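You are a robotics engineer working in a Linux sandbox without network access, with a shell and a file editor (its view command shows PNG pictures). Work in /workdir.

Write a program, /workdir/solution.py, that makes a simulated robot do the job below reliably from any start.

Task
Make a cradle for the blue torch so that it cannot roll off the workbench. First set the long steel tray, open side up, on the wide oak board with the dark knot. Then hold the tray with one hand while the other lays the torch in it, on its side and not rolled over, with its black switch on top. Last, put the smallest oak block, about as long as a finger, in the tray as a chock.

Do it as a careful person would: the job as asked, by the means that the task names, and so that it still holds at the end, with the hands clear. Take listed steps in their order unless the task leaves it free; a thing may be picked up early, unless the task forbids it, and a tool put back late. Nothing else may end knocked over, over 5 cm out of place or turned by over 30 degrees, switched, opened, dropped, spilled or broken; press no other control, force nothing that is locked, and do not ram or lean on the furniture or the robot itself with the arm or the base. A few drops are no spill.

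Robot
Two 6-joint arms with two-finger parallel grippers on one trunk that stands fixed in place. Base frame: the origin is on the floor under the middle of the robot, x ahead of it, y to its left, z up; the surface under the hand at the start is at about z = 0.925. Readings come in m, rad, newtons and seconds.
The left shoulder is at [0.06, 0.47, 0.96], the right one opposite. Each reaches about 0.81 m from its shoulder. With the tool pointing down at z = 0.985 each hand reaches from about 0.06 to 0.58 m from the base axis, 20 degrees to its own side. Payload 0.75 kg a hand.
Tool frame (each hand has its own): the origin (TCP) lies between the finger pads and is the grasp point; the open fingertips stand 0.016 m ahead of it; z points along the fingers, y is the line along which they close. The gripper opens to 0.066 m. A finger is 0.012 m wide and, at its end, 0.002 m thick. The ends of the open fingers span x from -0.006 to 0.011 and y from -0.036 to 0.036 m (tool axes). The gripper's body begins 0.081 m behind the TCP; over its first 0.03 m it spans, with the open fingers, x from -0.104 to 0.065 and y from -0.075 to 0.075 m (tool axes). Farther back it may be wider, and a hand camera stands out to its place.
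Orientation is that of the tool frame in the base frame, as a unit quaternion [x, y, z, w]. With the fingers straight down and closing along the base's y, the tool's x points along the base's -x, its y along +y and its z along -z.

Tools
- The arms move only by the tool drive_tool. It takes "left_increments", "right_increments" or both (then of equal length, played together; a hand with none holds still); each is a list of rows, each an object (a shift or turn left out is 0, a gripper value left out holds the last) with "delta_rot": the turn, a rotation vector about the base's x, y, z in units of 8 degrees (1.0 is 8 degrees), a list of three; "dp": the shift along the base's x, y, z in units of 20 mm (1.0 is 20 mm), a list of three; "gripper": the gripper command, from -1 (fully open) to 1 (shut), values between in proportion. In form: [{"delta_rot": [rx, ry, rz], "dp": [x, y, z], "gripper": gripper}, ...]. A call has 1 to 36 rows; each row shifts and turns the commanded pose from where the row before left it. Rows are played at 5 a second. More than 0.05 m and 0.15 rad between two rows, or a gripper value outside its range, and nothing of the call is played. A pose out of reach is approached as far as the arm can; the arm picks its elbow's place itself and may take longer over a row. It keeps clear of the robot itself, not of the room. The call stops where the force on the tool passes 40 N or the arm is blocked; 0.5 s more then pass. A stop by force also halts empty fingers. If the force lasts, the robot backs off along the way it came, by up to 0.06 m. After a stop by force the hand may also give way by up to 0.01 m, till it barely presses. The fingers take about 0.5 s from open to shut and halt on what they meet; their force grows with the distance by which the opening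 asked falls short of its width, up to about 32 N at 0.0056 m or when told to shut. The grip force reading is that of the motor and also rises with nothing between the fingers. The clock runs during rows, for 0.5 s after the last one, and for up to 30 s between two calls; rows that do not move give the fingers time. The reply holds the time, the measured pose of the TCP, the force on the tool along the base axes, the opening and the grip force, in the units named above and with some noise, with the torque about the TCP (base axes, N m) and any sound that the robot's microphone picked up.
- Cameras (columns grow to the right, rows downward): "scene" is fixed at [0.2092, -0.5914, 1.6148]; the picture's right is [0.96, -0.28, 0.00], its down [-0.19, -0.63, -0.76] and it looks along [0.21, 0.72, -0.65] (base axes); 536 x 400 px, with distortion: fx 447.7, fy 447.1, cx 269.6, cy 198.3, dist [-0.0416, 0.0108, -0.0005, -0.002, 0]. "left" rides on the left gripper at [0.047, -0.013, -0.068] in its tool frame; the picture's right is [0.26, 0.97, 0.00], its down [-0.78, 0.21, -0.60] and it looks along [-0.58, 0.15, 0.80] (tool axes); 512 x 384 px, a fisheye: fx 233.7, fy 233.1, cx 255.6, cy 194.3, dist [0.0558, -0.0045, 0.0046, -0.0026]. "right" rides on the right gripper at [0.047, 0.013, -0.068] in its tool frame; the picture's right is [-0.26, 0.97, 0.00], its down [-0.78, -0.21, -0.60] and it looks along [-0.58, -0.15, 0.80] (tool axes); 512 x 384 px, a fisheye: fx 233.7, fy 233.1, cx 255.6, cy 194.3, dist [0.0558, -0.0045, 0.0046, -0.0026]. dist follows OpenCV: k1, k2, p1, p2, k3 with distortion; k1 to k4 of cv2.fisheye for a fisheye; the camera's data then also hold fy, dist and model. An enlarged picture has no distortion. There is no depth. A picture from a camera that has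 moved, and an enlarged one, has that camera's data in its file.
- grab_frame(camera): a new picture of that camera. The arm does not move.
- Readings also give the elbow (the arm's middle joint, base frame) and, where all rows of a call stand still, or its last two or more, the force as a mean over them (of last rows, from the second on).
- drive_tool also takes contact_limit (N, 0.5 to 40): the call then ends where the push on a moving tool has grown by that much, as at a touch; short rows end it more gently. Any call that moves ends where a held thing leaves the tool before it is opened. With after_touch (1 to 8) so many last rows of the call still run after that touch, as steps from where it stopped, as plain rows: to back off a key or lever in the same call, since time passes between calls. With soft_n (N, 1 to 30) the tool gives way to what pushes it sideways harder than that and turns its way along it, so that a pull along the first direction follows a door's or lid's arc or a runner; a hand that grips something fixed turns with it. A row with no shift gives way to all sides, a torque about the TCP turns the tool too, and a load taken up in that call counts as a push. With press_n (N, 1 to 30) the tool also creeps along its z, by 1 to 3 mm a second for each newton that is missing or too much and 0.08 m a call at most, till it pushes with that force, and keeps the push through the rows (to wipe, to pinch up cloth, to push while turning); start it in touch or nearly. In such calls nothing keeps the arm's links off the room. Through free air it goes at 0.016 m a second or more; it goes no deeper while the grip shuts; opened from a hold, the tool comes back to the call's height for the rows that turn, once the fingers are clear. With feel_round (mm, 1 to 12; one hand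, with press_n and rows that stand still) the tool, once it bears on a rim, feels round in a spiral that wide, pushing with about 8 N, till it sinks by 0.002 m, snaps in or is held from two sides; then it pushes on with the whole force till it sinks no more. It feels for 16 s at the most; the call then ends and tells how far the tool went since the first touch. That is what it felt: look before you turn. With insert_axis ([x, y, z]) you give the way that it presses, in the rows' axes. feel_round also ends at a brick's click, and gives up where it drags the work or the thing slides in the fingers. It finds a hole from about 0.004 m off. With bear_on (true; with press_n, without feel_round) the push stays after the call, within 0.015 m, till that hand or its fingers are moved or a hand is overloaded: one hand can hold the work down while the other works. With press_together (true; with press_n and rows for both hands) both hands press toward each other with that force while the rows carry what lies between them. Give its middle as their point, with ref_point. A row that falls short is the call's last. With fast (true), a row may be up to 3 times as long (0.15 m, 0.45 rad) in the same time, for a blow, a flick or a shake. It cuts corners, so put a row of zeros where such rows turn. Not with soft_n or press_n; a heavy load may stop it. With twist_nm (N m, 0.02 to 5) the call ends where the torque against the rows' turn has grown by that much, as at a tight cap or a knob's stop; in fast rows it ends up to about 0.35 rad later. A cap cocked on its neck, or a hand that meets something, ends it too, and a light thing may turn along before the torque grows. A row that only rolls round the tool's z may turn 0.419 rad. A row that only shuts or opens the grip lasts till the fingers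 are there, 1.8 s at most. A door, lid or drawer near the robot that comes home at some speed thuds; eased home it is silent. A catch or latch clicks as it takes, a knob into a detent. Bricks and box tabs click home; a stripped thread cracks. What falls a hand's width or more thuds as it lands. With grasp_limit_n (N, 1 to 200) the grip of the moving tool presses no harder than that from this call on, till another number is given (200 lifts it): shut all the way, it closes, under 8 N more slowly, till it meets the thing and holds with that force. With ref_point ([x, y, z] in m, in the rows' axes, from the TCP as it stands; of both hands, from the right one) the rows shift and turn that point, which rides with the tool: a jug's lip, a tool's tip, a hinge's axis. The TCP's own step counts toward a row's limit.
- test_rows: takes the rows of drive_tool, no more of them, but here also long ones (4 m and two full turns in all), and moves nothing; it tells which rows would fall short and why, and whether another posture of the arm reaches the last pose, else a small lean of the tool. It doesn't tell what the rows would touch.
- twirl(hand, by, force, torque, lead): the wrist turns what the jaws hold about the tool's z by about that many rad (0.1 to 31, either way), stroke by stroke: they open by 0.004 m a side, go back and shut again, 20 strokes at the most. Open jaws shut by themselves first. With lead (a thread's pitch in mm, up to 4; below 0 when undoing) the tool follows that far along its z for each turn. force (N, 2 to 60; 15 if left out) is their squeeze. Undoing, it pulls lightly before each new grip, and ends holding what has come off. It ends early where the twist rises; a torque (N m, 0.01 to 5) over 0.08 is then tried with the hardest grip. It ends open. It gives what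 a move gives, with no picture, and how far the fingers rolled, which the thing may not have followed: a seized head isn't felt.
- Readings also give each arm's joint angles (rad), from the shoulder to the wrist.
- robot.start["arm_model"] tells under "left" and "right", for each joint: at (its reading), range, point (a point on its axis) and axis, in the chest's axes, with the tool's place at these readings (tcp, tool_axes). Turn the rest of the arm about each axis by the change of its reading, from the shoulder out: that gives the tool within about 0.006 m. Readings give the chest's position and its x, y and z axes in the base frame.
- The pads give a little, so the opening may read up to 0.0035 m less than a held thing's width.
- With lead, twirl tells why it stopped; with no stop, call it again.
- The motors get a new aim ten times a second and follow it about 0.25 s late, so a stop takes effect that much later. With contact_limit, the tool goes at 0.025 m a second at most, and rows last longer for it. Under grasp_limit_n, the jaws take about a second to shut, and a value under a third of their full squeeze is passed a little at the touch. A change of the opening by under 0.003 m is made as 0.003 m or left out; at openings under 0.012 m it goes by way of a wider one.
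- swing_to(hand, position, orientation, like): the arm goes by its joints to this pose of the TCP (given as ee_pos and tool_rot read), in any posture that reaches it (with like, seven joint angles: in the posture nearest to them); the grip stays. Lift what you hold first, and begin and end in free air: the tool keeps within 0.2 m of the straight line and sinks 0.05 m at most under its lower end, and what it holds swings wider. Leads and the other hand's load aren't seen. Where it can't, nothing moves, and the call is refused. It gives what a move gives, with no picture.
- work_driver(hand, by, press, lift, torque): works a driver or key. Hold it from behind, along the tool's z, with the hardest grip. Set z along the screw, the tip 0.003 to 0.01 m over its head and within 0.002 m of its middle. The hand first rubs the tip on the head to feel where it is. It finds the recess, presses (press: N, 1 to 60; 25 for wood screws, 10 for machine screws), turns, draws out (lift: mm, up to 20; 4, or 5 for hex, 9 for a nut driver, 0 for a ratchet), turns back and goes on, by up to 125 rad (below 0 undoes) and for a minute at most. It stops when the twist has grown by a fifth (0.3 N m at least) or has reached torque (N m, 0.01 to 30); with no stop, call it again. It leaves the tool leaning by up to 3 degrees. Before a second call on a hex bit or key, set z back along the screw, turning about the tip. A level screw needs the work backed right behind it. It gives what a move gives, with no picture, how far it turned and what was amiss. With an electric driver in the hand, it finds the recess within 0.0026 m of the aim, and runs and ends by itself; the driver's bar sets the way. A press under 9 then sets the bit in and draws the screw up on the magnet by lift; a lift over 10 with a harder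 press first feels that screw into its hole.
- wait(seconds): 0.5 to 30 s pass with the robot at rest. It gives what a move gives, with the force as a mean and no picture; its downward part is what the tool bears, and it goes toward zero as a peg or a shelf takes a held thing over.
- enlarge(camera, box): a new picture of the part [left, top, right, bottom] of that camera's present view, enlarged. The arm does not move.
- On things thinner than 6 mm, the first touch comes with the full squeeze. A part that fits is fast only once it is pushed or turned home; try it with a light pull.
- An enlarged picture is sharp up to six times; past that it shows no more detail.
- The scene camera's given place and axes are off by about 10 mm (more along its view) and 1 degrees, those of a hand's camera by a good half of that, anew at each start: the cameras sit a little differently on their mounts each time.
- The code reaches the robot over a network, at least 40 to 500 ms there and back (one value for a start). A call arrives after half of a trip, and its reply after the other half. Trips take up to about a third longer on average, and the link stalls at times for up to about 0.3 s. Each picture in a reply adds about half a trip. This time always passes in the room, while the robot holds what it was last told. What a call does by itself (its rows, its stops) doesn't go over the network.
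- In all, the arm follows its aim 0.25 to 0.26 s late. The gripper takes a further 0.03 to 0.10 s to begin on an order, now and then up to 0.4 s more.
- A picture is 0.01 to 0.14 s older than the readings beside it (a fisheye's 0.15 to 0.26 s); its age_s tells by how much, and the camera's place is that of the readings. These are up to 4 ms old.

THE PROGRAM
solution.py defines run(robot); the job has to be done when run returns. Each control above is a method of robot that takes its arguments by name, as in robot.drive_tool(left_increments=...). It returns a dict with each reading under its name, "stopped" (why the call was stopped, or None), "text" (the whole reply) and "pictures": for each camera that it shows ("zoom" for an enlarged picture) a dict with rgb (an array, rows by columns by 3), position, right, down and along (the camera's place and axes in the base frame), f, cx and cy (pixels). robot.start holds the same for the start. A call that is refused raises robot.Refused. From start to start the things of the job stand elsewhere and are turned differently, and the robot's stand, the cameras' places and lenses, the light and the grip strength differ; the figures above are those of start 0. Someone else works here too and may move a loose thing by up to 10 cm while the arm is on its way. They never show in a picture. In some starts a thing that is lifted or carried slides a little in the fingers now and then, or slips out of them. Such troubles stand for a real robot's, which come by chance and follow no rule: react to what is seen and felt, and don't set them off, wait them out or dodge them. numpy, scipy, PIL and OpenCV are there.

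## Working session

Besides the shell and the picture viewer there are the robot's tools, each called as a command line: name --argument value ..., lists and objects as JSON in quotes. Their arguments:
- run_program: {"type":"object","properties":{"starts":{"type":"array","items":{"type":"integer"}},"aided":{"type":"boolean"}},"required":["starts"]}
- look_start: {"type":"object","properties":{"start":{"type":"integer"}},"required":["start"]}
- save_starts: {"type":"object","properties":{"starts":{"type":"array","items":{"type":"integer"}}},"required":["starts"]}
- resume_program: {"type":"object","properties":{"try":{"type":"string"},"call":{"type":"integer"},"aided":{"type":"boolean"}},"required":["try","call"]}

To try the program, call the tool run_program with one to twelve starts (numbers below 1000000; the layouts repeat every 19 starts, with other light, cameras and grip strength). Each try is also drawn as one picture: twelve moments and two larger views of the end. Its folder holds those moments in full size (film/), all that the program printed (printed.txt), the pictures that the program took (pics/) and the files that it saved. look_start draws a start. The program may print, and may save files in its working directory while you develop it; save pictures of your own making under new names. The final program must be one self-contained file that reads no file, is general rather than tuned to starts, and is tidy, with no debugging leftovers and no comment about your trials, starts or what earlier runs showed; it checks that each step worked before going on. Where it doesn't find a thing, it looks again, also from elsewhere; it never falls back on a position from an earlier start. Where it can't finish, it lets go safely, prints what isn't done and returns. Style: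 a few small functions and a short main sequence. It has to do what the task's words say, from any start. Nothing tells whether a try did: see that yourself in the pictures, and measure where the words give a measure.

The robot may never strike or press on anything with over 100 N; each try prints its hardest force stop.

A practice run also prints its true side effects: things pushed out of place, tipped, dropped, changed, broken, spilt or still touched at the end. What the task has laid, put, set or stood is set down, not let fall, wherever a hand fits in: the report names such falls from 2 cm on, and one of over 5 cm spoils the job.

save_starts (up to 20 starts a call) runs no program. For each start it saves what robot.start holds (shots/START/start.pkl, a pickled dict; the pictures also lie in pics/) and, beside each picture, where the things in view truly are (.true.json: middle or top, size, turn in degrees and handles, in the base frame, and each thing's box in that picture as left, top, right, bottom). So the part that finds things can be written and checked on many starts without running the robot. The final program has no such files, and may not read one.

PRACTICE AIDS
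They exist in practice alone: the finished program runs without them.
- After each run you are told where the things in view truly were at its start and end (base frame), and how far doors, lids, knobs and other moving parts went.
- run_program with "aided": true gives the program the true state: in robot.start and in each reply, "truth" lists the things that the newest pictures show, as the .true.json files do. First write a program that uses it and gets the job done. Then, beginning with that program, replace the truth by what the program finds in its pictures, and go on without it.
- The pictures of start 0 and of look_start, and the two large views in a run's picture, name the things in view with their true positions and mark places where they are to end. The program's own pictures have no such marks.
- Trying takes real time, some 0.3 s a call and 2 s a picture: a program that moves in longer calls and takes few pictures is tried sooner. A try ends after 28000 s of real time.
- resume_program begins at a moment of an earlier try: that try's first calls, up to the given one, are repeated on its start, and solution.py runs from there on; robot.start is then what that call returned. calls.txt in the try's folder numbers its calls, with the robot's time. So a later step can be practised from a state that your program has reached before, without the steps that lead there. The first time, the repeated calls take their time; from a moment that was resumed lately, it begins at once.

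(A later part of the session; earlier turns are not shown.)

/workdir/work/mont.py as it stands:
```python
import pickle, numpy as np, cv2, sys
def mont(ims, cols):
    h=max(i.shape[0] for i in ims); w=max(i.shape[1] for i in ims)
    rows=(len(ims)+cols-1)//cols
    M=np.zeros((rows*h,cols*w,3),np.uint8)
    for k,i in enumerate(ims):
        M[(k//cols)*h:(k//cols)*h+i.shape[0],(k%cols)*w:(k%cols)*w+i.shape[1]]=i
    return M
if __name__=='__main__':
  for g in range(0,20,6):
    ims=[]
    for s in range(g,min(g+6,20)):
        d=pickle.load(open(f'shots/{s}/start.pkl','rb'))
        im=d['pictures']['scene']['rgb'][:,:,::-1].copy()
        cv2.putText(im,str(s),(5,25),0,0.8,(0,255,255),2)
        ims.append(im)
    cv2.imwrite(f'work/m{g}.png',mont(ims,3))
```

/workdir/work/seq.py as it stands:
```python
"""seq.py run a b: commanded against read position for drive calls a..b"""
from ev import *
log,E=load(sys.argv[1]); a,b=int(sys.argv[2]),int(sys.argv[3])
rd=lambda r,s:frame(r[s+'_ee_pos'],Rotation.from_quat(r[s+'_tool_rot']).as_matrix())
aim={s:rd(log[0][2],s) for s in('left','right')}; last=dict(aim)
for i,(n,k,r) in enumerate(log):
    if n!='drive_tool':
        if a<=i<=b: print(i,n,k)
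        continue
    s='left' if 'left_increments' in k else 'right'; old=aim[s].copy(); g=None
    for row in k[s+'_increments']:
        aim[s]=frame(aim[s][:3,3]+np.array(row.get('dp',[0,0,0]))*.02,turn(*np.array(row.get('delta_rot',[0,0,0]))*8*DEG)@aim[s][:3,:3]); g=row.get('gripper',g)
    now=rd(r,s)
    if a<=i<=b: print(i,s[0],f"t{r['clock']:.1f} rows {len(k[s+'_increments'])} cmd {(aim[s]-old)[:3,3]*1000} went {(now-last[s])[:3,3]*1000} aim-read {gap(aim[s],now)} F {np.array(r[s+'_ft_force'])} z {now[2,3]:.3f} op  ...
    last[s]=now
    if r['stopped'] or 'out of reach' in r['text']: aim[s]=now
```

```bash
cd /workdir; cat runs/015_start6/trace.txt | cut -c1-200
```

```text
[3] l find board (0.519,0.057,z0.925 y-87 r0 p-0) m0.80 s0.81 st1.2 T(0.514,0.068,z0.925 y-88 t0)
[5] l find board (0.514,0.053,z0.925 y-88 r0 p-0) m0.76 s0.80 st0.1 T(0.514,0.068,z0.925 y-88 t0)
[5] l bearings [-3.9 -1.9  0.8] rise 2 mount [  9.8  -4.7 -13.9]
[7] l find tray (0.526,0.236,z0.925 y-0 r0 p-0) m0.77 s0.79 st0.4 T(0.521,0.248,z0.925 y0 t0)
[10] r find board (0.502,0.081,z0.925 y-88 r0 p-0) m0.89 s0.96 st1.3 T(0.514,0.068,z0.925 y-88 t0)
[12] r find board (0.502,0.081,z0.925 y-88 r0 p-0) m0.88 s0.94 st0.1 T(0.514,0.068,z0.925 y-88 t0)
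[12] r bearings [3.5 2.  0.7] rise 8 mount [-2.   0.8 -6.7]
[14] l find tray (0.525,0.236,z0.925 y-0 r0 p-0) m0.80 s0.81 st0.2 T(0.521,0.248,z0.925 y0 t0)
[15] r find board (0.502,0.080,z0.925 y-88 r0 p-0) m0.87 s0.94 st0.1 T(0.514,0.068,z0.925 y-88 t0)
[15] plan tray x0 hd-0 p15 r-20 (0.506,0.041,z0.963 y50 r0 p-0) off [ -8.  -12.2]
[18] l find tray (0.522,0.236,z0.925 y-0 r0 p-0) m0.64 s0.98 st0.7 T(0.521,0.248,z0.925 y0 t0)
[20] l find tray (0.520,0.236,z0.925 y-0 r0 p-0) m0.52 s1.00 st0.4 T(0.521,0.248,z0.925 y0 t0)
[23] l down [-0.2 -1.1 -1.4]mm [ 0.1  0.3 -0.5]deg aim -3 open 0.0281
[24] l clasp tray 0.0027 rel [-0.5 60.3 22.4] x-1 hd-0 p15 r-20
[28] r air tray (0.499,0.077,z0.977 y50 r9 p3) guess (0.492,0.071,z0.996 y50 r0 p-0) m0.62 s0.74 st3.4 T(0.515,0.063,z0.962 y51 t9)
[28] still board True
[37] l down [ 3.  -0.1  7.5]mm [-0.7 -0.7  0.1]deg aim -16 open 0.0024
[40] r find tray (0.502,0.068,z0.963 y50 r0 p-0) m0.82 s0.82 st0.5 T(0.512,0.053,z0.963 y51 t0)
[40] still board True
[40] HOLD 1 of 1
[42] r find torch (0.364,-0.055,z0.925 y-72 r0 p-0) m0.84 s0.97 st0.4 T(0.374,-0.066,z0.925 y-73 t0)
[42] roll -3
[42] plan torch c16.1 x-12 x-17 hd0 p35 r12 hold x70 hd-0 p0 r-20
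[42] plan regrip x8 hd180 p0 r2 -> x8 hd180 p0 r-2
[45] r find torch (0.361,-0.055,z0.925 y-72 r0 p-0) m1.00 s1.00 st0.2 T(0.374,-0.066,z0.925 y-73 t0)
[48] r find torch (0.360,-0.055,z0.925 y-72 r0 p-0) m0.87 s0.99 st0.1 T(0.374,-0.066,z0.925 y-73 t0)
[55] r down [ 1.   0.6 -1.6]mm [ 0.5 -0.4  0. ]deg aim -6 open 0.0459
[56] r clasp torch 0.0262 rel [ 7.7  1.1 21.6] x8 hd-180 p0 r1
[56] handy (0.420,-0.130,z0.925 y-2 r0 p-0)
[62] TROUBLE sink the right hand met something on its way down
Trying again: the right hand met something on its way down.
[67] TROUBLE sink the right hand met something on its way down
[78] r find tray (0.501,0.068,z0.963 y50 r0 p-0) m0.80 s0.80 st0.4 T(0.512,0.053,z0.963 y51 t0)
[78] still board True
[78] HOLD 1 of 1
[80] r find torch (0.362,-0.053,z0.925 y-73 r0 p-0) m1.00 s1.00 st0.5 T(0.370,-0.064,z0.915 y-71 t36)
[80] roll 33
[80] plan torch c6.5 x0 x-2 hd-2 p45 r0 hold x70 hd-0 p-10 r-20
[80] plan regrip x8 hd180 p0 r-16 -> x8 hd180 p0 r16
[83] r find torch (0.359,-0.051,z0.925 y-73 r0 p-0) m0.74 s1.00 st0.2 T(0.370,-0.064,z0.915 y-71 t36)
[86] r find torch (0.359,-0.054,z0.925 y-73 r0 p-0) m0.68 s0.96 st0.6 T(0.370,-0.064,z0.915 y-71 t36)
[91] r down [ 0.3 -1.2  0.1]mm [ 0.2 -0.1 -0. ]deg aim -3 open 0.0459
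[92] r clasp torch 0.0281 rel [ 9.2 -2.2 26.2] x9 hd180 p0 r-16
[92] handy (0.420,-0.170,z0.925 y10 r0 p-0)
[102] r down [ 0.4 -0.5  8.7]mm [ 0.3 -0.6 -0. ]deg aim -19 open 0.0281
[106] r find torch (0.427,-0.168,z0.925 y11 r0 p-0) m1.00 s1.00 st0.7 T(0.433,-0.179,z0.925 y10 t0)
[106] roll -3
[106] plan torch c0.1 x-8 x-4 hd0 p45 r-0 hold x70 hd-0 p0 r-20
[109] r find torch (0.428,-0.168,z0.925 y12 r0 p-0) m0.47 s0.97 st0.0 T(0.433,-0.179,z0.925 y10 t0)
[111] r find torch (0.429,-0.169,z0.925 y11 r0 p-0) m0.66 s0.97 st0.7 T(0.433,-0.179,z0.925 y10 t0)
[114] r down [-0.3  0.5  0.5]mm [0.2 0.1 0.4]deg aim -4 open 0.0502
[115] r clasp torch 0.0289 rel [-4.4  0.7 24.5] x-4 hd0 p45 r-3
[118] l find tray (0.513,0.037,z0.963 y50 r0 p-0) m0.56 s0.99 st0.2 T(0.512,0.053,z0.963 y51 t0)
[121] l find tray (0.512,0.038,z0.963 y50 r0 p-0) m0.42 s1.00 st0.1 T(0.512,0.053,z0.963 y51 t0)
[128] l down [ 0.8 -0.4  1.1]mm [-0.4 -0.5  0.1]deg aim -3 open 0.0281
[129] l clasp tray 0.0030 rel [70.3 60.3 23.4] x70 hd-0 p0 r-21
[133] r air torch (0.513,0.044,z1.006 y53 r1 p-0) guess (0.513,0.045,z1.004 y53 r1 p1) m0.49 s0.82 st0.4 T(0.522,0.027,z1.003 y53 t5)
[142] r down [ 0.6 -2.   0.9]mm [ 1.1 -1.2 -0.7]deg aim 25 open 0.0286
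[151] r find tray (0.501,0.066,z0.963 y50 r0 p-0) m0.64 s0.85 st0.3 T(0.513,0.051,z0.963 y50 t0)
[151] still board True
[151] r find torch (0.510,0.041,z0.967 y52 r0 p-0) m1.00 s1.00 st0.4 T(0.522,0.029,z0.967 y52 t0)
[151] roll -6
[151] HOLD 2 of 2
[153] r find block (0.629,-0.256,z0.925 y-4 r0 p-0) m0.72 s0.72 st1.0 T(0.636,-0.269,z0.925 y-4 t0)
[153] plan block c0.5 x-12 hd-0 p40 r0
[156] r find block (0.629,-0.254,z0.925 y-4 r0 p-0) m0.55 s1.00 st0.1 T(0.636,-0.269,z0.925 y-4 t0)
[158] r find block (0.628,-0.255,z0.925 y-4 r0 p-0) m0.89 s0.92 st0.3 T(0.636,-0.269,z0.925 y-4 t0)
[161] r down [-0.3 -0.4  0.9]mm [ 0.1  0.  -0.1]deg aim -2 open 0.0497
[162] r clasp block 0.0289 rel [-11.5  -0.5  24.4] x-11 hd-0 p40 r0
[168] r air block (0.452,0.043,z1.005 y51 r-1 p2) guess (0.452,0.043,z1.005 y50 r-0 p-0) m0.49 s0.81 st0.4 T(0.466,0.030,z1.006 y50 t2)
[168] still tray True
[174] r down [0.5 1.1 0.4]mm [ 0.6 -0.5  0. ]deg aim -5 open 0.0289
[179] r find tray (0.501,0.066,z0.963 y50 r0 p-0) m0.68 s0.88 st0.9 T(0.513,0.051,z0.963 y50 t0)
[179] still board True
[179] r find torch (0.511,0.042,z0.967 y53 r0 p-0) m0.98 s0.98 st0.3 T(0.522,0.029,z0.967 y52 t0)
[179] roll -4
[179] r find block (0.450,0.042,z0.967 y50 r0 p-0) m0.98 s0.98 st1.9 T(0.467,0.033,z0.967 y50 t0)
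[179] HOLD 3 of 3
```

View /workdir/runs/015_start6/film.png

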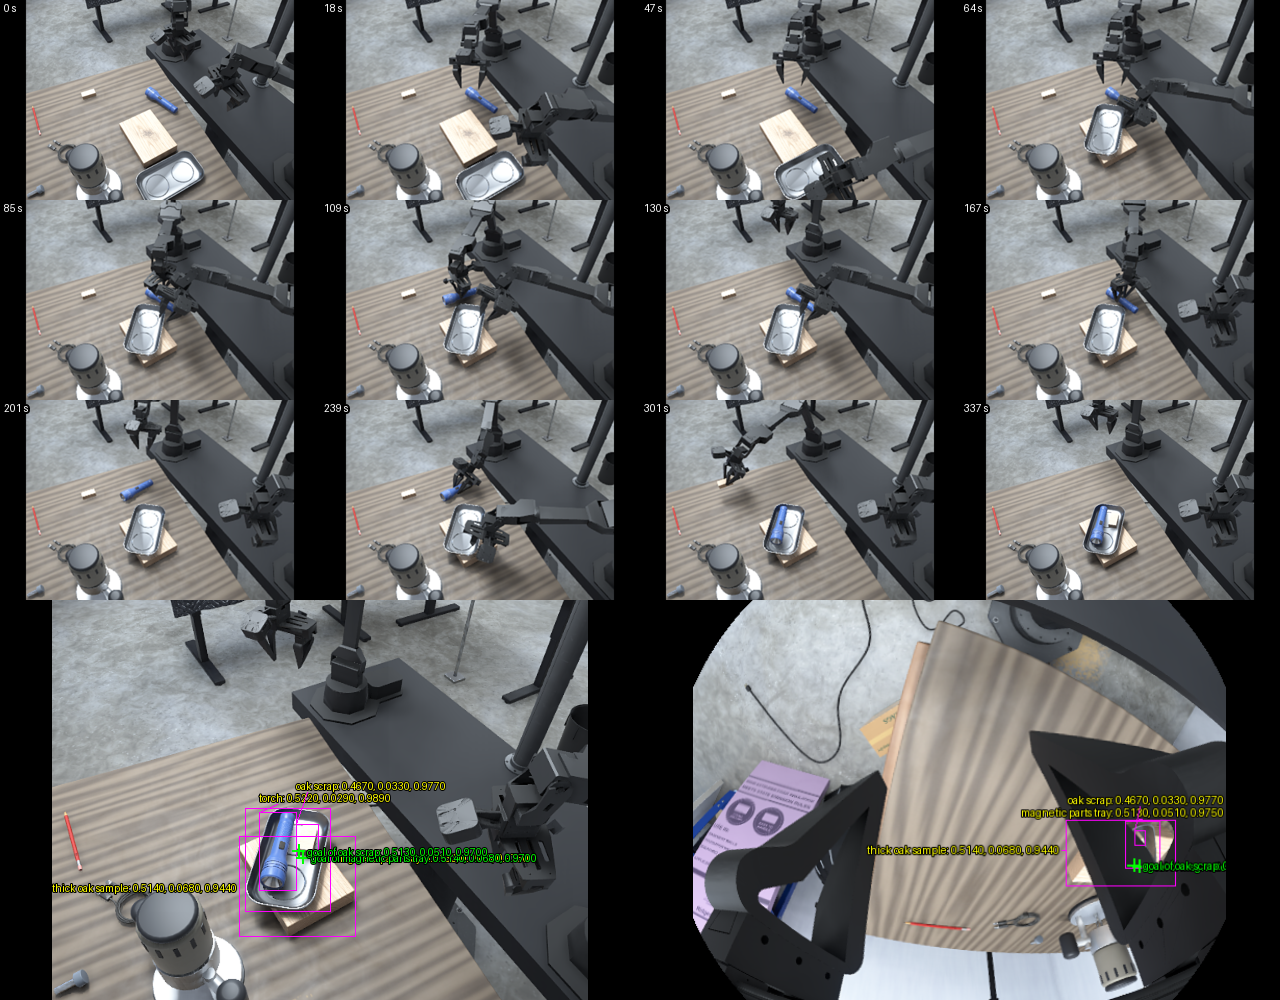

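```bash
cd /workdir/work; python3 seq.py 015_start6 49 72 | cut -c1-190; python3 seq.py 015_start6 92 104 | cut -c1-190; python3 seq.py 015_start6 24 39 | cut -c1-190;  python3 seq.py 015_start6 133 144 | cut -c1-190
```

```text
49 r t87.0 rows 5 cmd [ -0.1  -0.2 -37.7] went [ -0.5  -1.2 -33.5] aim-read [ 0.5  2.9 13.5]mm [ 2.  -2.9  0.4]deg F [17.3 21.2  4.1] z 0.963 op 0.0459   
50 r t88.7 rows 5 cmd [  0.4   1.1 -15.1] went [-0.7  1.9 -9.1] aim-read [1.5 2.1 7.5]mm [ 1.4 -2.4  0.1]deg F [ 8.  12.4  3.7] z 0.954 op 0.0459   
51 r t90.4 rows 5 cmd [  1.   -0.8 -13. ] went [ 0.7 -1.6 -7.2] aim-read [1.9 2.9 1.7]mm [ 0.7 -2.  -0.1]deg F [-6.1 -6.1 -3.2] z 0.946 op 0.0459   
52 r t91.7 rows 3 cmd [ 0.3  0.8 -5.8] went [ 0.2  0.1 -2.9] aim-read [ 2.   3.6 -1.2]mm [ 0.5 -1.9 -0.1]deg F [-12.9 -18.4  -5.3] z 0.944 op 0.0459   
53 r t92.8 rows 2 cmd [ 0.  0. -3.] went [ 0.3  0.3 -0.3] aim-read [ 1.7  3.3 -3.9]mm [ 0.4 -1.9 -0.1]deg F [-6.5 -7.7  0.8] z 0.943 op 0.0459   
54 r t94.0 rows 2 cmd [ 0.  0. -3.] went [ 0.8  0.9 -1.1] aim-read [ 0.9  2.4 -5.8]mm [ 0.2 -1.6 -0.2]deg F [2.9 2.5 5.7] z 0.942 op 0.0459   
55 r t95.1 rows 2 cmd [ 0.  0. -3.] went [ 0.   0.1 -3.1] aim-read [ 0.9  2.3 -5.7]mm [ 0.2 -1.6 -0.2]deg F [3.5 6.1 7.7] z 0.939 op 0.0459   
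56 r t96.6 rows 3 cmd [0. 0. 0.] went [-0.2  0.  -0.2] aim-read [ 1.1  2.3 -5.5]mm [ 0.1 -1.7 -0.2]deg F [-4.5 -4.5  3. ] z 0.939 op 0.0262 g1.00  
57 r t98.5 rows 6 cmd [-1.  -2.2 63.5] went [-2.1 -2.6 56.8] aim-read [2.2 2.7 1.2]mm [ 1.  -1.9  0.1]deg F [-17.3 -22.2 -11.1] z 0.996 op 0.0292   
58 r t102.4 rows 16 cmd [ 63.3 -69.6   0.1] went [ 64.8 -66.8 -17.2] aim-read [ 0.7 -0.2 18.5]mm [ 3.2 -2.8  0.1]deg F [21.7 20.3  3.7] z 0.978 op 0.0292   
59 r t103.9 rows 4 cmd [  0.7  -0.2 -23.9] went [ -0.4  -1.3 -20.8] aim-read [ 1.9  0.9 15.5]mm [ 3.1 -2.8  0.1]deg F [17.6 18.4  2.2] z 0.958 op 0.0289   
60 r t105.4 rows 4 cmd [  1.    1.1 -13.7] went [ 0.7  0.2 -3.5] aim-read [2.1 1.8 5.3]mm [ 2.2 -1.8  0.4]deg F [13.9 12.1  7.7] z 0.954 op 0.0284   
61 r t107.3 rows 6 cmd [  0.2   1.  -17.1] went [0.4 0.5 0. ] aim-read [  1.9   2.3 -11.8]mm [ 1.  -0.7  0.6]deg F [-1.  -1.5 11.6] z 0.954 op 0.0284   
62 r t109.2 rows 6 cmd [ -0.2   0.5 -17.1] went [ 1.5  0.4 -0.8] aim-read [  0.2   2.4 -28.1]mm [-0.2  0.9  0.8]deg F [-0.3 -1.7 25.1] z 0.953 op 0.0281   
63 r t111.1 rows 6 cmd [ 0.1 -2.4 72.1] went [-2.3 -2.5 35.3] aim-read [2.6 2.4 8.8]mm [ 2.4 -2.1 -0.3]deg F [-12.8 -11.7 -10.3] z 0.989 op 0.0281   
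64 r t115.0 rows 16 cmd [-65.1  69.9   0.2] went [-63.2  68.    7. ] aim-read [0.6 4.3 2. ]mm [ 1.  -2.  -0.2]deg F [-16.  -22.  -11.2] z 0.996 op 0.0281   
65 r t116.8 rows 5 cmd [  0.6   4.  -38.4] went [ -0.6   6.  -36.2] aim-read [ 1.8  2.3 -0.2]mm [ 0.7 -1.9 -0.2]deg F [10.3 15.7 12. ] z 0.959 op 0.0281   
66 r t118.2 rows 4 cmd [  1.1  -1.6 -12.8] went [0. 0. 0.] aim-read [  2.9   0.7 -13. ]mm [-0.3 -1.2  0.1]deg F [ 6.2 11.5 19.1] z 0.959 op 0.0281   
67 r t120.2 rows 6 cmd [  1.   -1.6 -19.6] went [ 1.6  0.9 -2.7] aim-read [  2.3  -1.8 -29.9]mm [-2.   0.  -0.1]deg F [ 2.3  6.3 28.2] z 0.957 op 0.0281   
68 r t121.7 rows 3 cmd [0. 0. 0.] went [  0.2  -2.1 -16.9] aim-read [  2.1   0.3 -13. ]mm [-0.6 -1.  -0.1]deg F [-1.7 -1.5 10. ] z 0.940 op 0.0440 g-0.34  
69 r t125.1 rows 14 cmd [ -2.   -0.5 129.2] went [ -1.8  -1.1 116.1] aim-read [1.9 0.9 0. ]mm [ 0.7 -1.8 -0.1]deg F [-17.9 -24.3 -15.2] z 1.056 op 0.0440   
70 r t126.6 rows 4 cmd [-11.3 -12.5  39.6] went [-10.9 -11.2  39.2] aim-read [ 1.5 -0.4  0.4]mm [ 0.5 -1.3 -0. ]deg F [-18.3 -24.2 -17.1] z 1.095 op 0.0440   
71 r t130.1 rows 14 cmd [ -45.  -251.1   35. ] went [ -40.8 -248.6   36.2] aim-read [-2.7 -2.9 -0.8]mm [-0.6 -1.  -0.2]deg F [12.3  8.   8.2] z 1.131 op 0.0440   
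72 r t131.6 rows 3 cmd [0. 0. 0.] went [-0.3 -0.4 -0.3] aim-read [-2.4 -2.5 -0.5]mm [-0.5 -1.1 -0.2]deg F [11.1  8.1  6.9] z 1.131 op 0.0659 g-1.00  
92 r t170.4 rows 3 cmd [0. 0. 0.] went [-0.1  0.  -0.3] aim-read [ 2.1  2.6 -2.7]mm [ 0.3 -1.4 -0.1]deg F [ -7.4 -11.5  -0.4] z 0.949 op 0.0281 g1.00  
93 r t172.4 rows 6 cmd [-1.3 -3.5 60.9] went [-2.8 -2.9 37.8] aim-read [ 3.6  2.1 20.4]mm [ 2.7 -2.7 -0.4]deg F [ -3.6  -3.3 -11.1] z 0.987 op 0.0281   
94 r t178.2 rows 25 cmd [  69.  -106.7   -1.5] went [  68.4 -104.6   16.8] aim-read [ 4.3 -0.   2.1]mm [ 1.6 -1.6  0.4]deg F [-13.8 -12.3  -6.2] z 1.004 op 0.0281   
95 r t180.1 rows 6 cmd [  4.2  -0.2 -40.1] went [  6.6   0.6 -44.8] aim-read [ 1.8 -0.8  6.8]mm [ 2.2 -1.7  0.1]deg F [10.2 11.1  3.2] z 0.959 op 0.0281   
96 r t181.2 rows 2 cmd [-2.1 -0.5  4.9] went [-1.8 -1.3 -2.9] aim-read [ 1.5  0.1 14.6]mm [ 3.1 -2.2  0.3]deg F [18.6 17.7  2.4] z 0.956 op 0.0281   
97 r t182.2 rows 2 cmd [-0.3  0.8  7.7] went [-0.4  0.3  2.5] aim-read [ 1.7  0.6 19.8]mm [ 3.3 -2.8  0.6]deg F [ 9.2 10.5 -4.8] z 0.958 op 0.0281   
98 r t183.5 rows 3 cmd [ 0.1  0.5 -5.8] went [ 0.6  0.5 -2.9] aim-read [ 1.2  0.6 16.8]mm [ 3.  -2.7  0.4]deg F [19.5 18.7  1.1] z 0.956 op 0.0281   
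99 r t185.0 rows 4 cmd [-0.5  0.1 -9.8] went [-0.1  0.  -0.5] aim-read [0.8 0.7 7.5]mm [ 2.3 -1.8  0.5]deg F [14.6 15.   7. ] z 0.955 op 0.0281   
100 r t186.6 rows 4 cmd [-0.4  0.2 -9.2] went [-0.4 -0.3 -0.1] aim-read [ 0.8  1.1 -1.6]mm [ 1.5 -0.6  0.6]deg F [8.1 7.9 8. ] z 0.955 op 0.0281   
101 r t188.1 rows 4 cmd [ 0.   0.5 -9.1] went [ 0.1 -0.1 -0.1] aim-read [  0.8   1.7 -10.6]mm [0.9 0.5 0.7]deg F [-10.4 -10.6   5.1] z 0.955 op 0.0281   
102 r t189.6 rows 4 cmd [-0.1  0.6 -9. ] went [ 0.3  0.1 -0.3] aim-read [  0.4   2.2 -19.2]mm [0.6 1.2 0.7]deg F [-15.3 -14.5  11.7] z 0.955 op 0.0281   
103 r t191.2 rows 3 cmd [0. 0. 0.] went [-0.4  1.  -7.8] aim-read [  0.8   1.2 -11.4]mm [1.1 0.3 0.4]deg F [-4.8 -5.4  9.6] z 0.947 op 0.0432 g-0.34  
104 r t194.6 rows 14 cmd [ -1.9  -1.7 124.1] went [ -2.4  -1.7 110. ] aim-read [1.3 1.2 2.6]mm [ 1.7 -1.1  0.5]deg F [-21.1 -22.2 -13.9] z 1.057 op 0.0440   
24 l t44.6 rows 3 cmd [0. 0. 0.] went [-0.3  0.4 -0.2] aim-read [ 2.1 -1.9 -2.7]mm [0.6 0.2 0.2]deg F [-5.3  0.3  3.9] z 0.943 op 0.0027 g1.00  
25 l t46.7 rows 7 cmd [-1.2  3.3 78.5] went [-1.1  1.8 50.9] aim-read [ 1.9 -0.4 24.9]mm [-0.4 -3.   0.7]deg F [  3.2  -1.8 -11.9] z 0.994 op 0.0027   
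26 l t48.2 rows 4 cmd [ 1.9 -0.  17.1] went [ 2.5  2.  16.7] aim-read [ 1.4 -2.4 25.3]mm [-0.6 -3.3  0.2]deg F [  4.5  -0.5 -10.2] z 1.011 op 0.0027   
27 l t52.1 rows 16 cmd [ -52.3 -216.2   -9.2] went [ -51.7 -215.9   11.7] aim-read [ 0.8 -2.7  4.4]mm [-0.6 -0.   0.3]deg F [-13.6  19.   -8.9] z 1.022 op 0.0024   
28 grab_frame {'camera': 'right'}
29 l t54.5 rows 4 cmd [-11.1  -7.   -8.5] went [ -5.7  -6.4 -17.9] aim-read [-4.6 -3.4 13.8]mm [-2.  -0.1 -0.5]deg F [ 15.2 -16.5   4. ] z 1.004 op 0.0024   
30 l t55.8 rows 3 cmd [-4.8 -2.2 10.7] went [-7.2 -4.   0.8] aim-read [-2.2 -1.6 23.7]mm [-2.5 -1.1 -0.6]deg F [ 14.5 -19.7  -0.3] z 1.005 op 0.0024   
31 l t57.0 rows 3 cmd [2.6 1.7 9.5] went [0.2 0.3 7.1] aim-read [ 0.2 -0.2 26.1]mm [-2.7 -1.3 -0.3]deg F [  9.7 -13.9  -2.9] z 1.012 op 0.0027   
32 l t58.3 rows 3 cmd [ 2.4  1.4 -8.6] went [ 1.3 -0.4 -4. ] aim-read [ 1.3  1.6 21.5]mm [-2.7 -1.1  0.3]deg F [ 11.1 -17.5   1. ] z 1.008 op 0.0027   
33 l t59.8 rows 4 cmd [  1.    1.6 -11.6] went [-0.1  1.2 -4.5] aim-read [ 2.4  2.  14.4]mm [-1.7 -0.3  0.5]deg F [ 11.1 -17.4   4.9] z 1.004 op 0.0024   
34 l t61.1 rows 3 cmd [ 1.1  0.2 -7.1] went [-0.2  0.5  0.5] aim-read [3.7 1.7 6.8]mm [-0.9  0.4  0.6]deg F [-1.8  0.4 -2.7] z 1.004 op 0.0024   
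35 l t62.4 rows 3 cmd [ 1.3 -0.3 -7.6] went [ 0.6  1.7 -0.1] aim-read [ 4.5 -0.2 -0.7]mm [-0.5  0.7  0.4]deg F [-10.9  14.1  -1.7] z 1.004 op 0.0024   
36 l t63.7 rows 3 cmd [ 0.7 -1.9 -7.4] went [ 2.4 -1.4  0. ] aim-read [ 2.8 -0.7 -8.1]mm [-0.1  1.2  0.1]deg F [-7.8  6.4  6. ] z 1.004 op 0.0024   
37 l t65.0 rows 3 cmd [-1.7 -0.4 -7.5] went [ 1.3 -0.6  0. ] aim-read [ -0.2  -0.6 -15.6]mm [0.6 1.8 0. ]deg F [ 2.7 -6.7 16.9] z 1.004 op 0.0024   
38 l t66.5 rows 3 cmd [0. 0. 0.] went [ -1.5   0.8 -12.9] aim-read [ 1.3 -1.4 -2.7]mm [-0.2  0.8 -0. ]deg F [-0.6 -0.9  5.1] z 0.991 op 0.0275 g0.17  
39 l t69.1 rows 9 cmd [-1.9  2.7 78.3] went [ 0.5  2.  58.8] aim-read [-1.1 -0.6 16.9]mm [-1.9 -0.4  0.2]deg F [-1.7  4.1 -7.3] z 1.050 op 0.0275   
133 grab_frame {'camera': 'right'}
134 r t251.9 rows 4 cmd [ -1.1   2.6 -21.5] went [ -0.9   4.8 -28.3] aim-read [-1.3  0.5 17.8]mm [ 0.8 -1.8 -0.9]deg F [12.9 13.3  5.1] z 0.998 op 0.0286   
135 r t252.9 rows 2 cmd [-1.  -1.6  7.2] went [-0.1 -1.6 -4. ] aim-read [-2.2  0.5 29. ]mm [ 1.8 -2.4 -0.5]deg F [20.2 21.5  3.3] z 0.994 op 0.0286   
136 r t254.2 rows 3 cmd [-0.9  0.1 11.2] went [-2.4  2.2  1.7] aim-read [-0.6 -1.6 38.5]mm [ 2.1 -3.  -0.8]deg F [24.5 27.4  1.9] z 0.996 op 0.0286   
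137 r t255.4 rows 2 cmd [ 1.5 -2.1 -1.6] went [ 1.1 -0.6 -0.9] aim-read [-0.2 -3.1 37.8]mm [ 2.3 -3.3 -1. ]deg F [24.8 27.2  1.6] z 0.995 op 0.0286   
138 r t256.7 rows 3 cmd [ 0.3 -1.5 -7.7] went [ 0.6 -2.3 -6. ] aim-read [-0.5 -2.3 36.1]mm [ 2.  -2.9 -0.7]deg F [24.  25.1  1.8] z 0.989 op 0.0286   
139 r t257.8 rows 2 cmd [ 0.  0. -3.] went [ 0.1 -0.1 -0.3] aim-read [-0.6 -2.2 33.4]mm [ 1.9 -2.8 -0.7]deg F [22.3 25.   1.3] z 0.989 op 0.0286   
140 r t258.9 rows 2 cmd [ 0. -0. -3.] went [ 0.1 -0.1  0. ] aim-read [-0.7 -2.1 30.4]mm [ 1.7 -2.6 -0.8]deg F [21.9 23.3  1.8] z 0.989 op 0.0286   
141 r t260.0 rows 2 cmd [ 0.  0. -3.] went [ 0.  -0.1  0. ] aim-read [-0.7 -2.  27.4]mm [ 1.5 -2.3 -0.6]deg F [21.6 24.2  3. ] z 0.989 op 0.0286   
142 r t261.2 rows 2 cmd [ 0. -0. -3.] went [-0.7 -0.4 -0.2] aim-read [-0.  -1.6 24.6]mm [ 1.1 -2.1 -0.6]deg F [21.2 24.   4.1] z 0.989 op 0.0286   
143 r t262.7 rows 3 cmd [0. 0. 0.] went [-0.1 -0.2  0.2] aim-read [ 0.1 -1.4 24.4]mm [ 1.1 -2.1 -0.6]deg F [ 8.3  9.4 -2.3] z 0.989 op 0.0427 g-0.29  
144 r t264.6 rows 6 cmd [ 1.6  0.1 48.2] went [-0.8 -2.2 65.4] aim-read [2.5 0.9 7.1]mm [-0.1 -1.2 -0.9]deg F [-21.3 -22.4  -9.9] z 1.054 op 0.0427   
```

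```bash
cd /workdir; for r in 015_start1 015_start2 015_start4 015_start11; do echo == $r; grep -E "air|down|clasp|plan|TROU|roll|bearings|handy|NO" runs/$r/trace.txt | cut -c1-170; done
```

```text
== 015_start1
[5] l bearings [-1.5  0.7 -0.4] rise 1 mount [ 0.2  1.7 -4.1]
[11] r bearings [-1.9  2.   0.4] rise 3 mount [ 1.3  3.4 -1. ]
[14] plan tray x0 hd-0 p15 r-20 (0.492,0.060,z0.963 y40 r0 p-0) off [-12.   -0.7]
[22] l down [-0.1 -0.6  0.7]mm [ 0.2 -0.   0.2]deg aim -2 open 0.0281
[23] l clasp tray 0.0024 rel [-0.1 60.  23. ] x-0 hd-0 p15 r-20
[27] r air tray (0.499,0.067,z0.993 y41 r-3 p-2) guess (0.492,0.064,z0.991 y40 r2 p-0) m0.65 s0.75 st0.7 T(0.500,0.070,z0.984 y41 t3)
[30] l down [0.9 0.1 0.8]mm [-0.4 -0.3  0.3]deg aim 3 open 0.0026
[35] roll 0
[35] plan torch c0.1 x0 x4 hd-0 p45 r0 hold x70 hd-0 p-10 r-20
[43] r down [-0.5  0.3 -0.6]mm [-0.  -0.1  0. ]deg aim -7 open 0.0500
[44] r clasp torch 0.0286 rel [ 5.   0.5 22.7] x5 hd0 p45 r0
[56] l down [ 0.3  1.4 -1.4]mm [-0.1  0.1 -0. ]deg aim 3 open 0.0275
[57] l clasp tray 0.0027 rel [70.2 61.7 20.2] x70 hd0 p-10 r-20
[61] r air torch (0.509,0.043,z1.007 y44 r1 p0) guess (0.508,0.042,z1.008 y44 r1 p1) m0.46 s0.75 st0.1 T(0.505,0.046,z1.010 y44 t1)
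[67] r down [-0.5 -0.6 -0.1]mm [ 0.3 -0.4  0.1]deg aim 32 open 0.0284
[76] roll -6
[78] plan block c21.1 x13 hd180 p45 r0
[78] plan regrip x10 hd167 p32 r-10 -> x11 hd180 p32 r-10
[92] r down [-0.3  0.3  2.5]mm [ 0.3 -0.5  0.1]deg aim -1 open 0.0464
[93] r clasp block 0.0304 rel [ 9.7 -5.  29.2] x10 hd167 p33 r-10
[93] handy (0.460,-0.228,z0.925 y-29 r0 p-0)
[102] r down [-0.5  0.6  5. ]mm [0.4 0.1 0.3]deg aim -19 open 0.0294
[106] plan block c0.5 x-12 hd-0 p40 r0
[115] r down [ 1.2 -0.8 -0.6]mm [-0.  -0.  -0.3]deg aim -9 open 0.0503
[116] r clasp block 0.0289 rel [-10.2  -0.2  22.9] x-10 hd-0 p40 r-0
[121] r air block (0.448,0.049,z1.013 y41 r-1 p0) guess (0.447,0.049,z1.012 y41 r0 p-0) m0.48 s0.80 st0.3 T(0.447,0.055,z1.012 y-138 t1)
[127] r down [1.8 1.8 1.2]mm [ 1.1 -1.3 -0.2]deg aim -16 open 0.0287
[131] roll -8
== 015_start2
[5] l bearings [-0.8 -1.9 -8.2] rise 3 mount [-0.1  0.4  2.3]
[11] r bearings [-1.5  1.8 -0.3] rise 4 mount [-2.2 -1.7  0.8]
[14] plan tray x0 hd-0 p15 r-20 (0.427,-0.028,z0.963 y50 r0 p-0) off [-0.7 12. ]
[22] l down [ 0.2 -0.1 -0.3]mm [-0.   0.4  0.1]deg aim -4 open 0.0281
[23] l clasp tray 0.0027 rel [ 0.1 59.3 23. ] x0 hd-0 p15 r-20
[27] r air tray (0.421,-0.029,z0.986 y50 r1 p-1) guess (0.414,-0.029,z0.992 y50 r2 p-1) m0.72 s0.86 st1.1 T(0.425,-0.025,z0.975 y50 t3)
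[36] l down [-0.3  1.   4.8]mm [-0.4 -0.4  0.1]deg aim 4 open 0.0026
[41] roll 0
[41] plan torch c-0.0 x0 x5 hd0 p35 r-0 hold x70 hd-0 p-20 r-20
[50] r down [ 1.3 -1.  -0.5]mm [-0.1 -0.2 -0.4]deg aim -8 open 0.0500
[51] r clasp torch 0.0272 rel [ 6.2 -0.  22.9] x6 hd-0 p35 r-0
[61] l down [-1.9 -0.1 -2.5]mm [-0.   0.1 -0. ]deg aim -3 open 0.0275
[62] l clasp tray 0.0031 rel [68.3 60.9 23.1] x68 hd0 p-21 r-20
[66] r air torch (0.428,-0.052,z1.012 y53 r1 p1) guess (0.428,-0.051,z1.010 y53 r1 p1) m0.42 s0.80 st0.4 T(0.427,-0.047,z1.009 y53 t1)
[74] r down [1.3 2.8 1.5]mm [ 1.5 -1.1 -0.2]deg aim -14 open 0.0270
[83] roll -5
[85] plan block c0.2 x-7 hd-0 p25 r0
[91] r find block NO T(0.498,-0.197,z0.925 y-140 t0)
[100] roll -3
[102] plan block c0.1 x-2 hd-0 p10 r0
[110] r down [-0.2  0.6  0.2]mm [ 0.2 -0.4  0.2]deg aim -7 open 0.0500
[111] r clasp block 0.0291 rel [-2.6  0.6 23.5] x-3 hd0 p10 r-0
[116] r air block (0.372,-0.042,z1.011 y51 r1 p0) guess (0.373,-0.043,z1.011 y51 r-0 p-0) m0.68 s0.98 st0.1 T(0.373,-0.036,z1.010 y-130 t0)
[125] r down [-1.2 -0.9  3. ]mm [0.3 0.1 0.1]deg aim -3 open 0.0289
[129] roll -4
== 015_start4
[4] l bearings [ 1.4 -1.4 -0.1] rise 0 mount [-1.7  0.4  1.1]
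[11] r bearings [ 3.7  1.1 -2.9] rise 5 mount [-0.4  0.3  3.6]
[14] plan tray x0 hd-0 p15 r-20 (0.458,0.063,z0.963 y40 r0 p-0) off [0. 0.]
[22] l down [-0.6 -0.9 -0.2]mm [ 0.3 -0.1  0.1]deg aim -5 open 0.0280
[23] l clasp tray 0.0026 rel [-0.6 59.8 23.7] x-1 hd0 p15 r-20
[27] r air tray (0.442,0.077,z0.991 y41 r-2 p-2) guess (0.434,0.075,z0.995 y40 r1 p-1) m0.73 s0.81 st1.0 T(0.454,0.065,z0.982 y40 t3)
[32] l down [ 2.  -1.2  0.2]mm [-0.7 -0.6  0.1]deg aim -7 open 0.0025
[37] roll -6
[37] plan torch c1.1 x0 x3 hd0 p35 r12 hold x50 hd-0 p-10 r-20
[47] r down [ 0.1 -1.3 -2.3]mm [ 0.2 -0.2 -0. ]deg aim -6 open 0.0500
[48] r clasp torch 0.0281 rel [ 4.3 -0.2 24.2] x4 hd-0 p35 r7
[61] l down [ 0.  -0.9  0.6]mm [-0.4 -0.  -0.3]deg aim -3 open 0.0275
[62] l clasp tray 0.0030 rel [49.7 59.4 22.9] x50 hd-0 p-10 r-20
[67] r air torch (0.450,0.048,z1.010 y43 r1 p0) guess (0.451,0.050,z1.008 y44 r0 p1) m0.41 s0.74 st0.5 T(0.458,0.034,z1.009 y42 t2)
[70] r down [ 2.8 -0.7  0.1]mm [ 0.2 -0.3 -0.4]deg aim 14 open 0.0277
[80] roll -10
[82] plan block c0.5 x-12 hd-0 p40 r0
[90] r down [ 0.1  0.  -1.3]mm [-0.  -0.2 -0.1]deg aim -1 open 0.0497
[91] r clasp block 0.0289 rel [-11.7   0.3  22.2] x-12 hd0 p40 r-0
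[97] r air block (0.398,0.060,z1.008 y41 r-0 p0) guess (0.398,0.058,z1.008 y40 r0 p-0) m0.46 s0.67 st0.2 T(0.409,0.049,z1.009 y39 t0)
[101] r down [-0.2 -0.4  0.6]mm [ 0.  -0.2  0. ]deg aim 2 open 0.0289
[106] roll -9
== 015_start11
[4] l bearings [-0.1 -0.3 -2.9] rise 2 mount [ 1.3 -3.1 -0.9]
[11] r bearings [-2.2  0.2  1.5] rise 1 mount [-0.7 -6.   0.4]
[14] plan tray x0 hd-0 p15 r-20 (0.481,-0.030,z0.963 y50 r0 p-0) off [-17.8  10.4]
[22] l down [-0.  -0.1  0.4]mm [0.2 0.2 0.2]deg aim -1 open 0.0279
[23] l clasp tray 0.0024 rel [ 0.1 60.6 23.7] x0 hd-0 p15 r-20
[27] r air tray (0.483,-0.030,z0.985 y50 r1 p-2) guess (0.479,-0.031,z0.986 y50 r2 p-1) m0.71 s0.88 st0.4 T(0.479,-0.025,z0.979 y51 t3)
[36] l down [0.1 1.7 1.3]mm [-1. -1. -0.]deg aim 21 open 0.0024
[43] roll -3
[43] plan torch c0.5 x0 x4 hd0 p35 r-0 hold x70 hd-0 p-20 r-20
[51] r down [0.7 0.5 0.5]mm [-0.2 -0.1 -0.4]deg aim -6 open 0.0501
[52] r clasp torch 0.0279 rel [ 4.6  1.1 25. ] x5 hd-0 p35 r-3
[61] l down [-0.4  0.5 -1.2]mm [-0.3 -0.1  0.2]deg aim 19 open 0.0273
[62] l clasp tray 0.0027 rel [70.5 61.6 20.8] x71 hd1 p-20 r-20
[66] r air torch (0.488,-0.064,z1.010 y54 r-1 p-1) guess (0.496,-0.053,z1.008 y54 r1 p1) m0.41 s0.77 st0.4 T(0.489,-0.049,z1.005 y54 t4)
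[73] r down [-0.8  0.3  4.1]mm [ 0.2  0.1 -0. ]deg aim -15 open 0.0279
[82] roll -5
[84] plan block c14.8 x-13 hd-0 p45 r0
[84] plan regrip x-16 hd-13 p47 r-10 -> x-17 hd-0 p47 r-10
[95] r down [-0.5 -0.7 -0.7]mm [ 0.  -0.1 -0.2]deg aim 0 open 0.0459
[96] r clasp block 0.0294 rel [-16.4   6.6  24.4] x-16 hd-13 p47 r-10
[96] handy (0.685,-0.290,z0.925 y1 r0 p-0)
[109] r down [2.8 0.1 2. ]mm [ 0.3 -1.5  0.1]deg aim -15 open 0.0294
[114] plan block c0.4 x-10 hd-0 p35 r0
[127] r down [-0.1  0.9 -2.8]mm [ 0.1  0.3 -0. ]deg aim -2 open 0.0504
[128] r clasp block 0.0288 rel [-10.    0.9  20.9] x-10 hd0 p35 r0
[133] r air block (0.439,-0.042,z1.009 y54 r-2 p-0) guess (0.441,-0.042,z1.008 y52 r-0 p-0) m0.53 s0.75 st0.4 T(0.436,-0.036,z1.006 y52 t0)
[139] r down [2.2 0.8 3.2]mm [ 0.5 -0.6 -0.4]deg aim -15 open 0.0288
[143] roll -5
```

```bash
cd /workdir/work; grep -A12 "r clasp torch" ../runs/015_start11/trace.txt | cut -c1-170; SC=1.25 python3 ev.py 015_start11 66 015_start6 133 28 015_start2 91
```

```text
[52] r clasp torch 0.0279 rel [ 4.6  1.1 25. ] x5 hd-0 p35 r-3
[55] l find tray (0.483,-0.026,z0.963 y51 r0 p-0) m0.51 s1.00 st0.8 T(0.479,-0.028,z0.963 y50 t0)
[57] l find tray (0.482,-0.026,z0.963 y51 r0 p-0) m0.44 s1.00 st0.1 T(0.479,-0.028,z0.963 y50 t0)
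[61] l down [-0.4  0.5 -1.2]mm [-0.3 -0.1  0.2]deg aim 19 open 0.0273
[62] l clasp tray 0.0027 rel [70.5 61.6 20.8] x71 hd1 p-20 r-20
[66] r air torch (0.488,-0.064,z1.010 y54 r-1 p-1) guess (0.496,-0.053,z1.008 y54 r1 p1) m0.41 s0.77 st0.4 T(0.489,-0.049,z1.005 y54 t4)
[73] r down [-0.8  0.3  4.1]mm [ 0.2  0.1 -0. ]deg aim -15 open 0.0279
[82] r find tray (0.481,-0.032,z0.963 y52 r0 p-0) m0.70 s0.92 st0.6 T(0.478,-0.026,z0.963 y51 t0)
[82] still board True
[82] r find torch (0.500,-0.044,z0.967 y54 r0 p-0) m0.96 s0.96 st0.7 T(0.498,-0.033,z0.967 y53 t0)
[82] roll -5
[82] HOLD 2 of 2
[84] r find block (0.684,-0.292,z0.925 y77 r0 p-0) m0.79 s0.79 st0.4 T(0.684,-0.283,z0.925 y77 t0)
```

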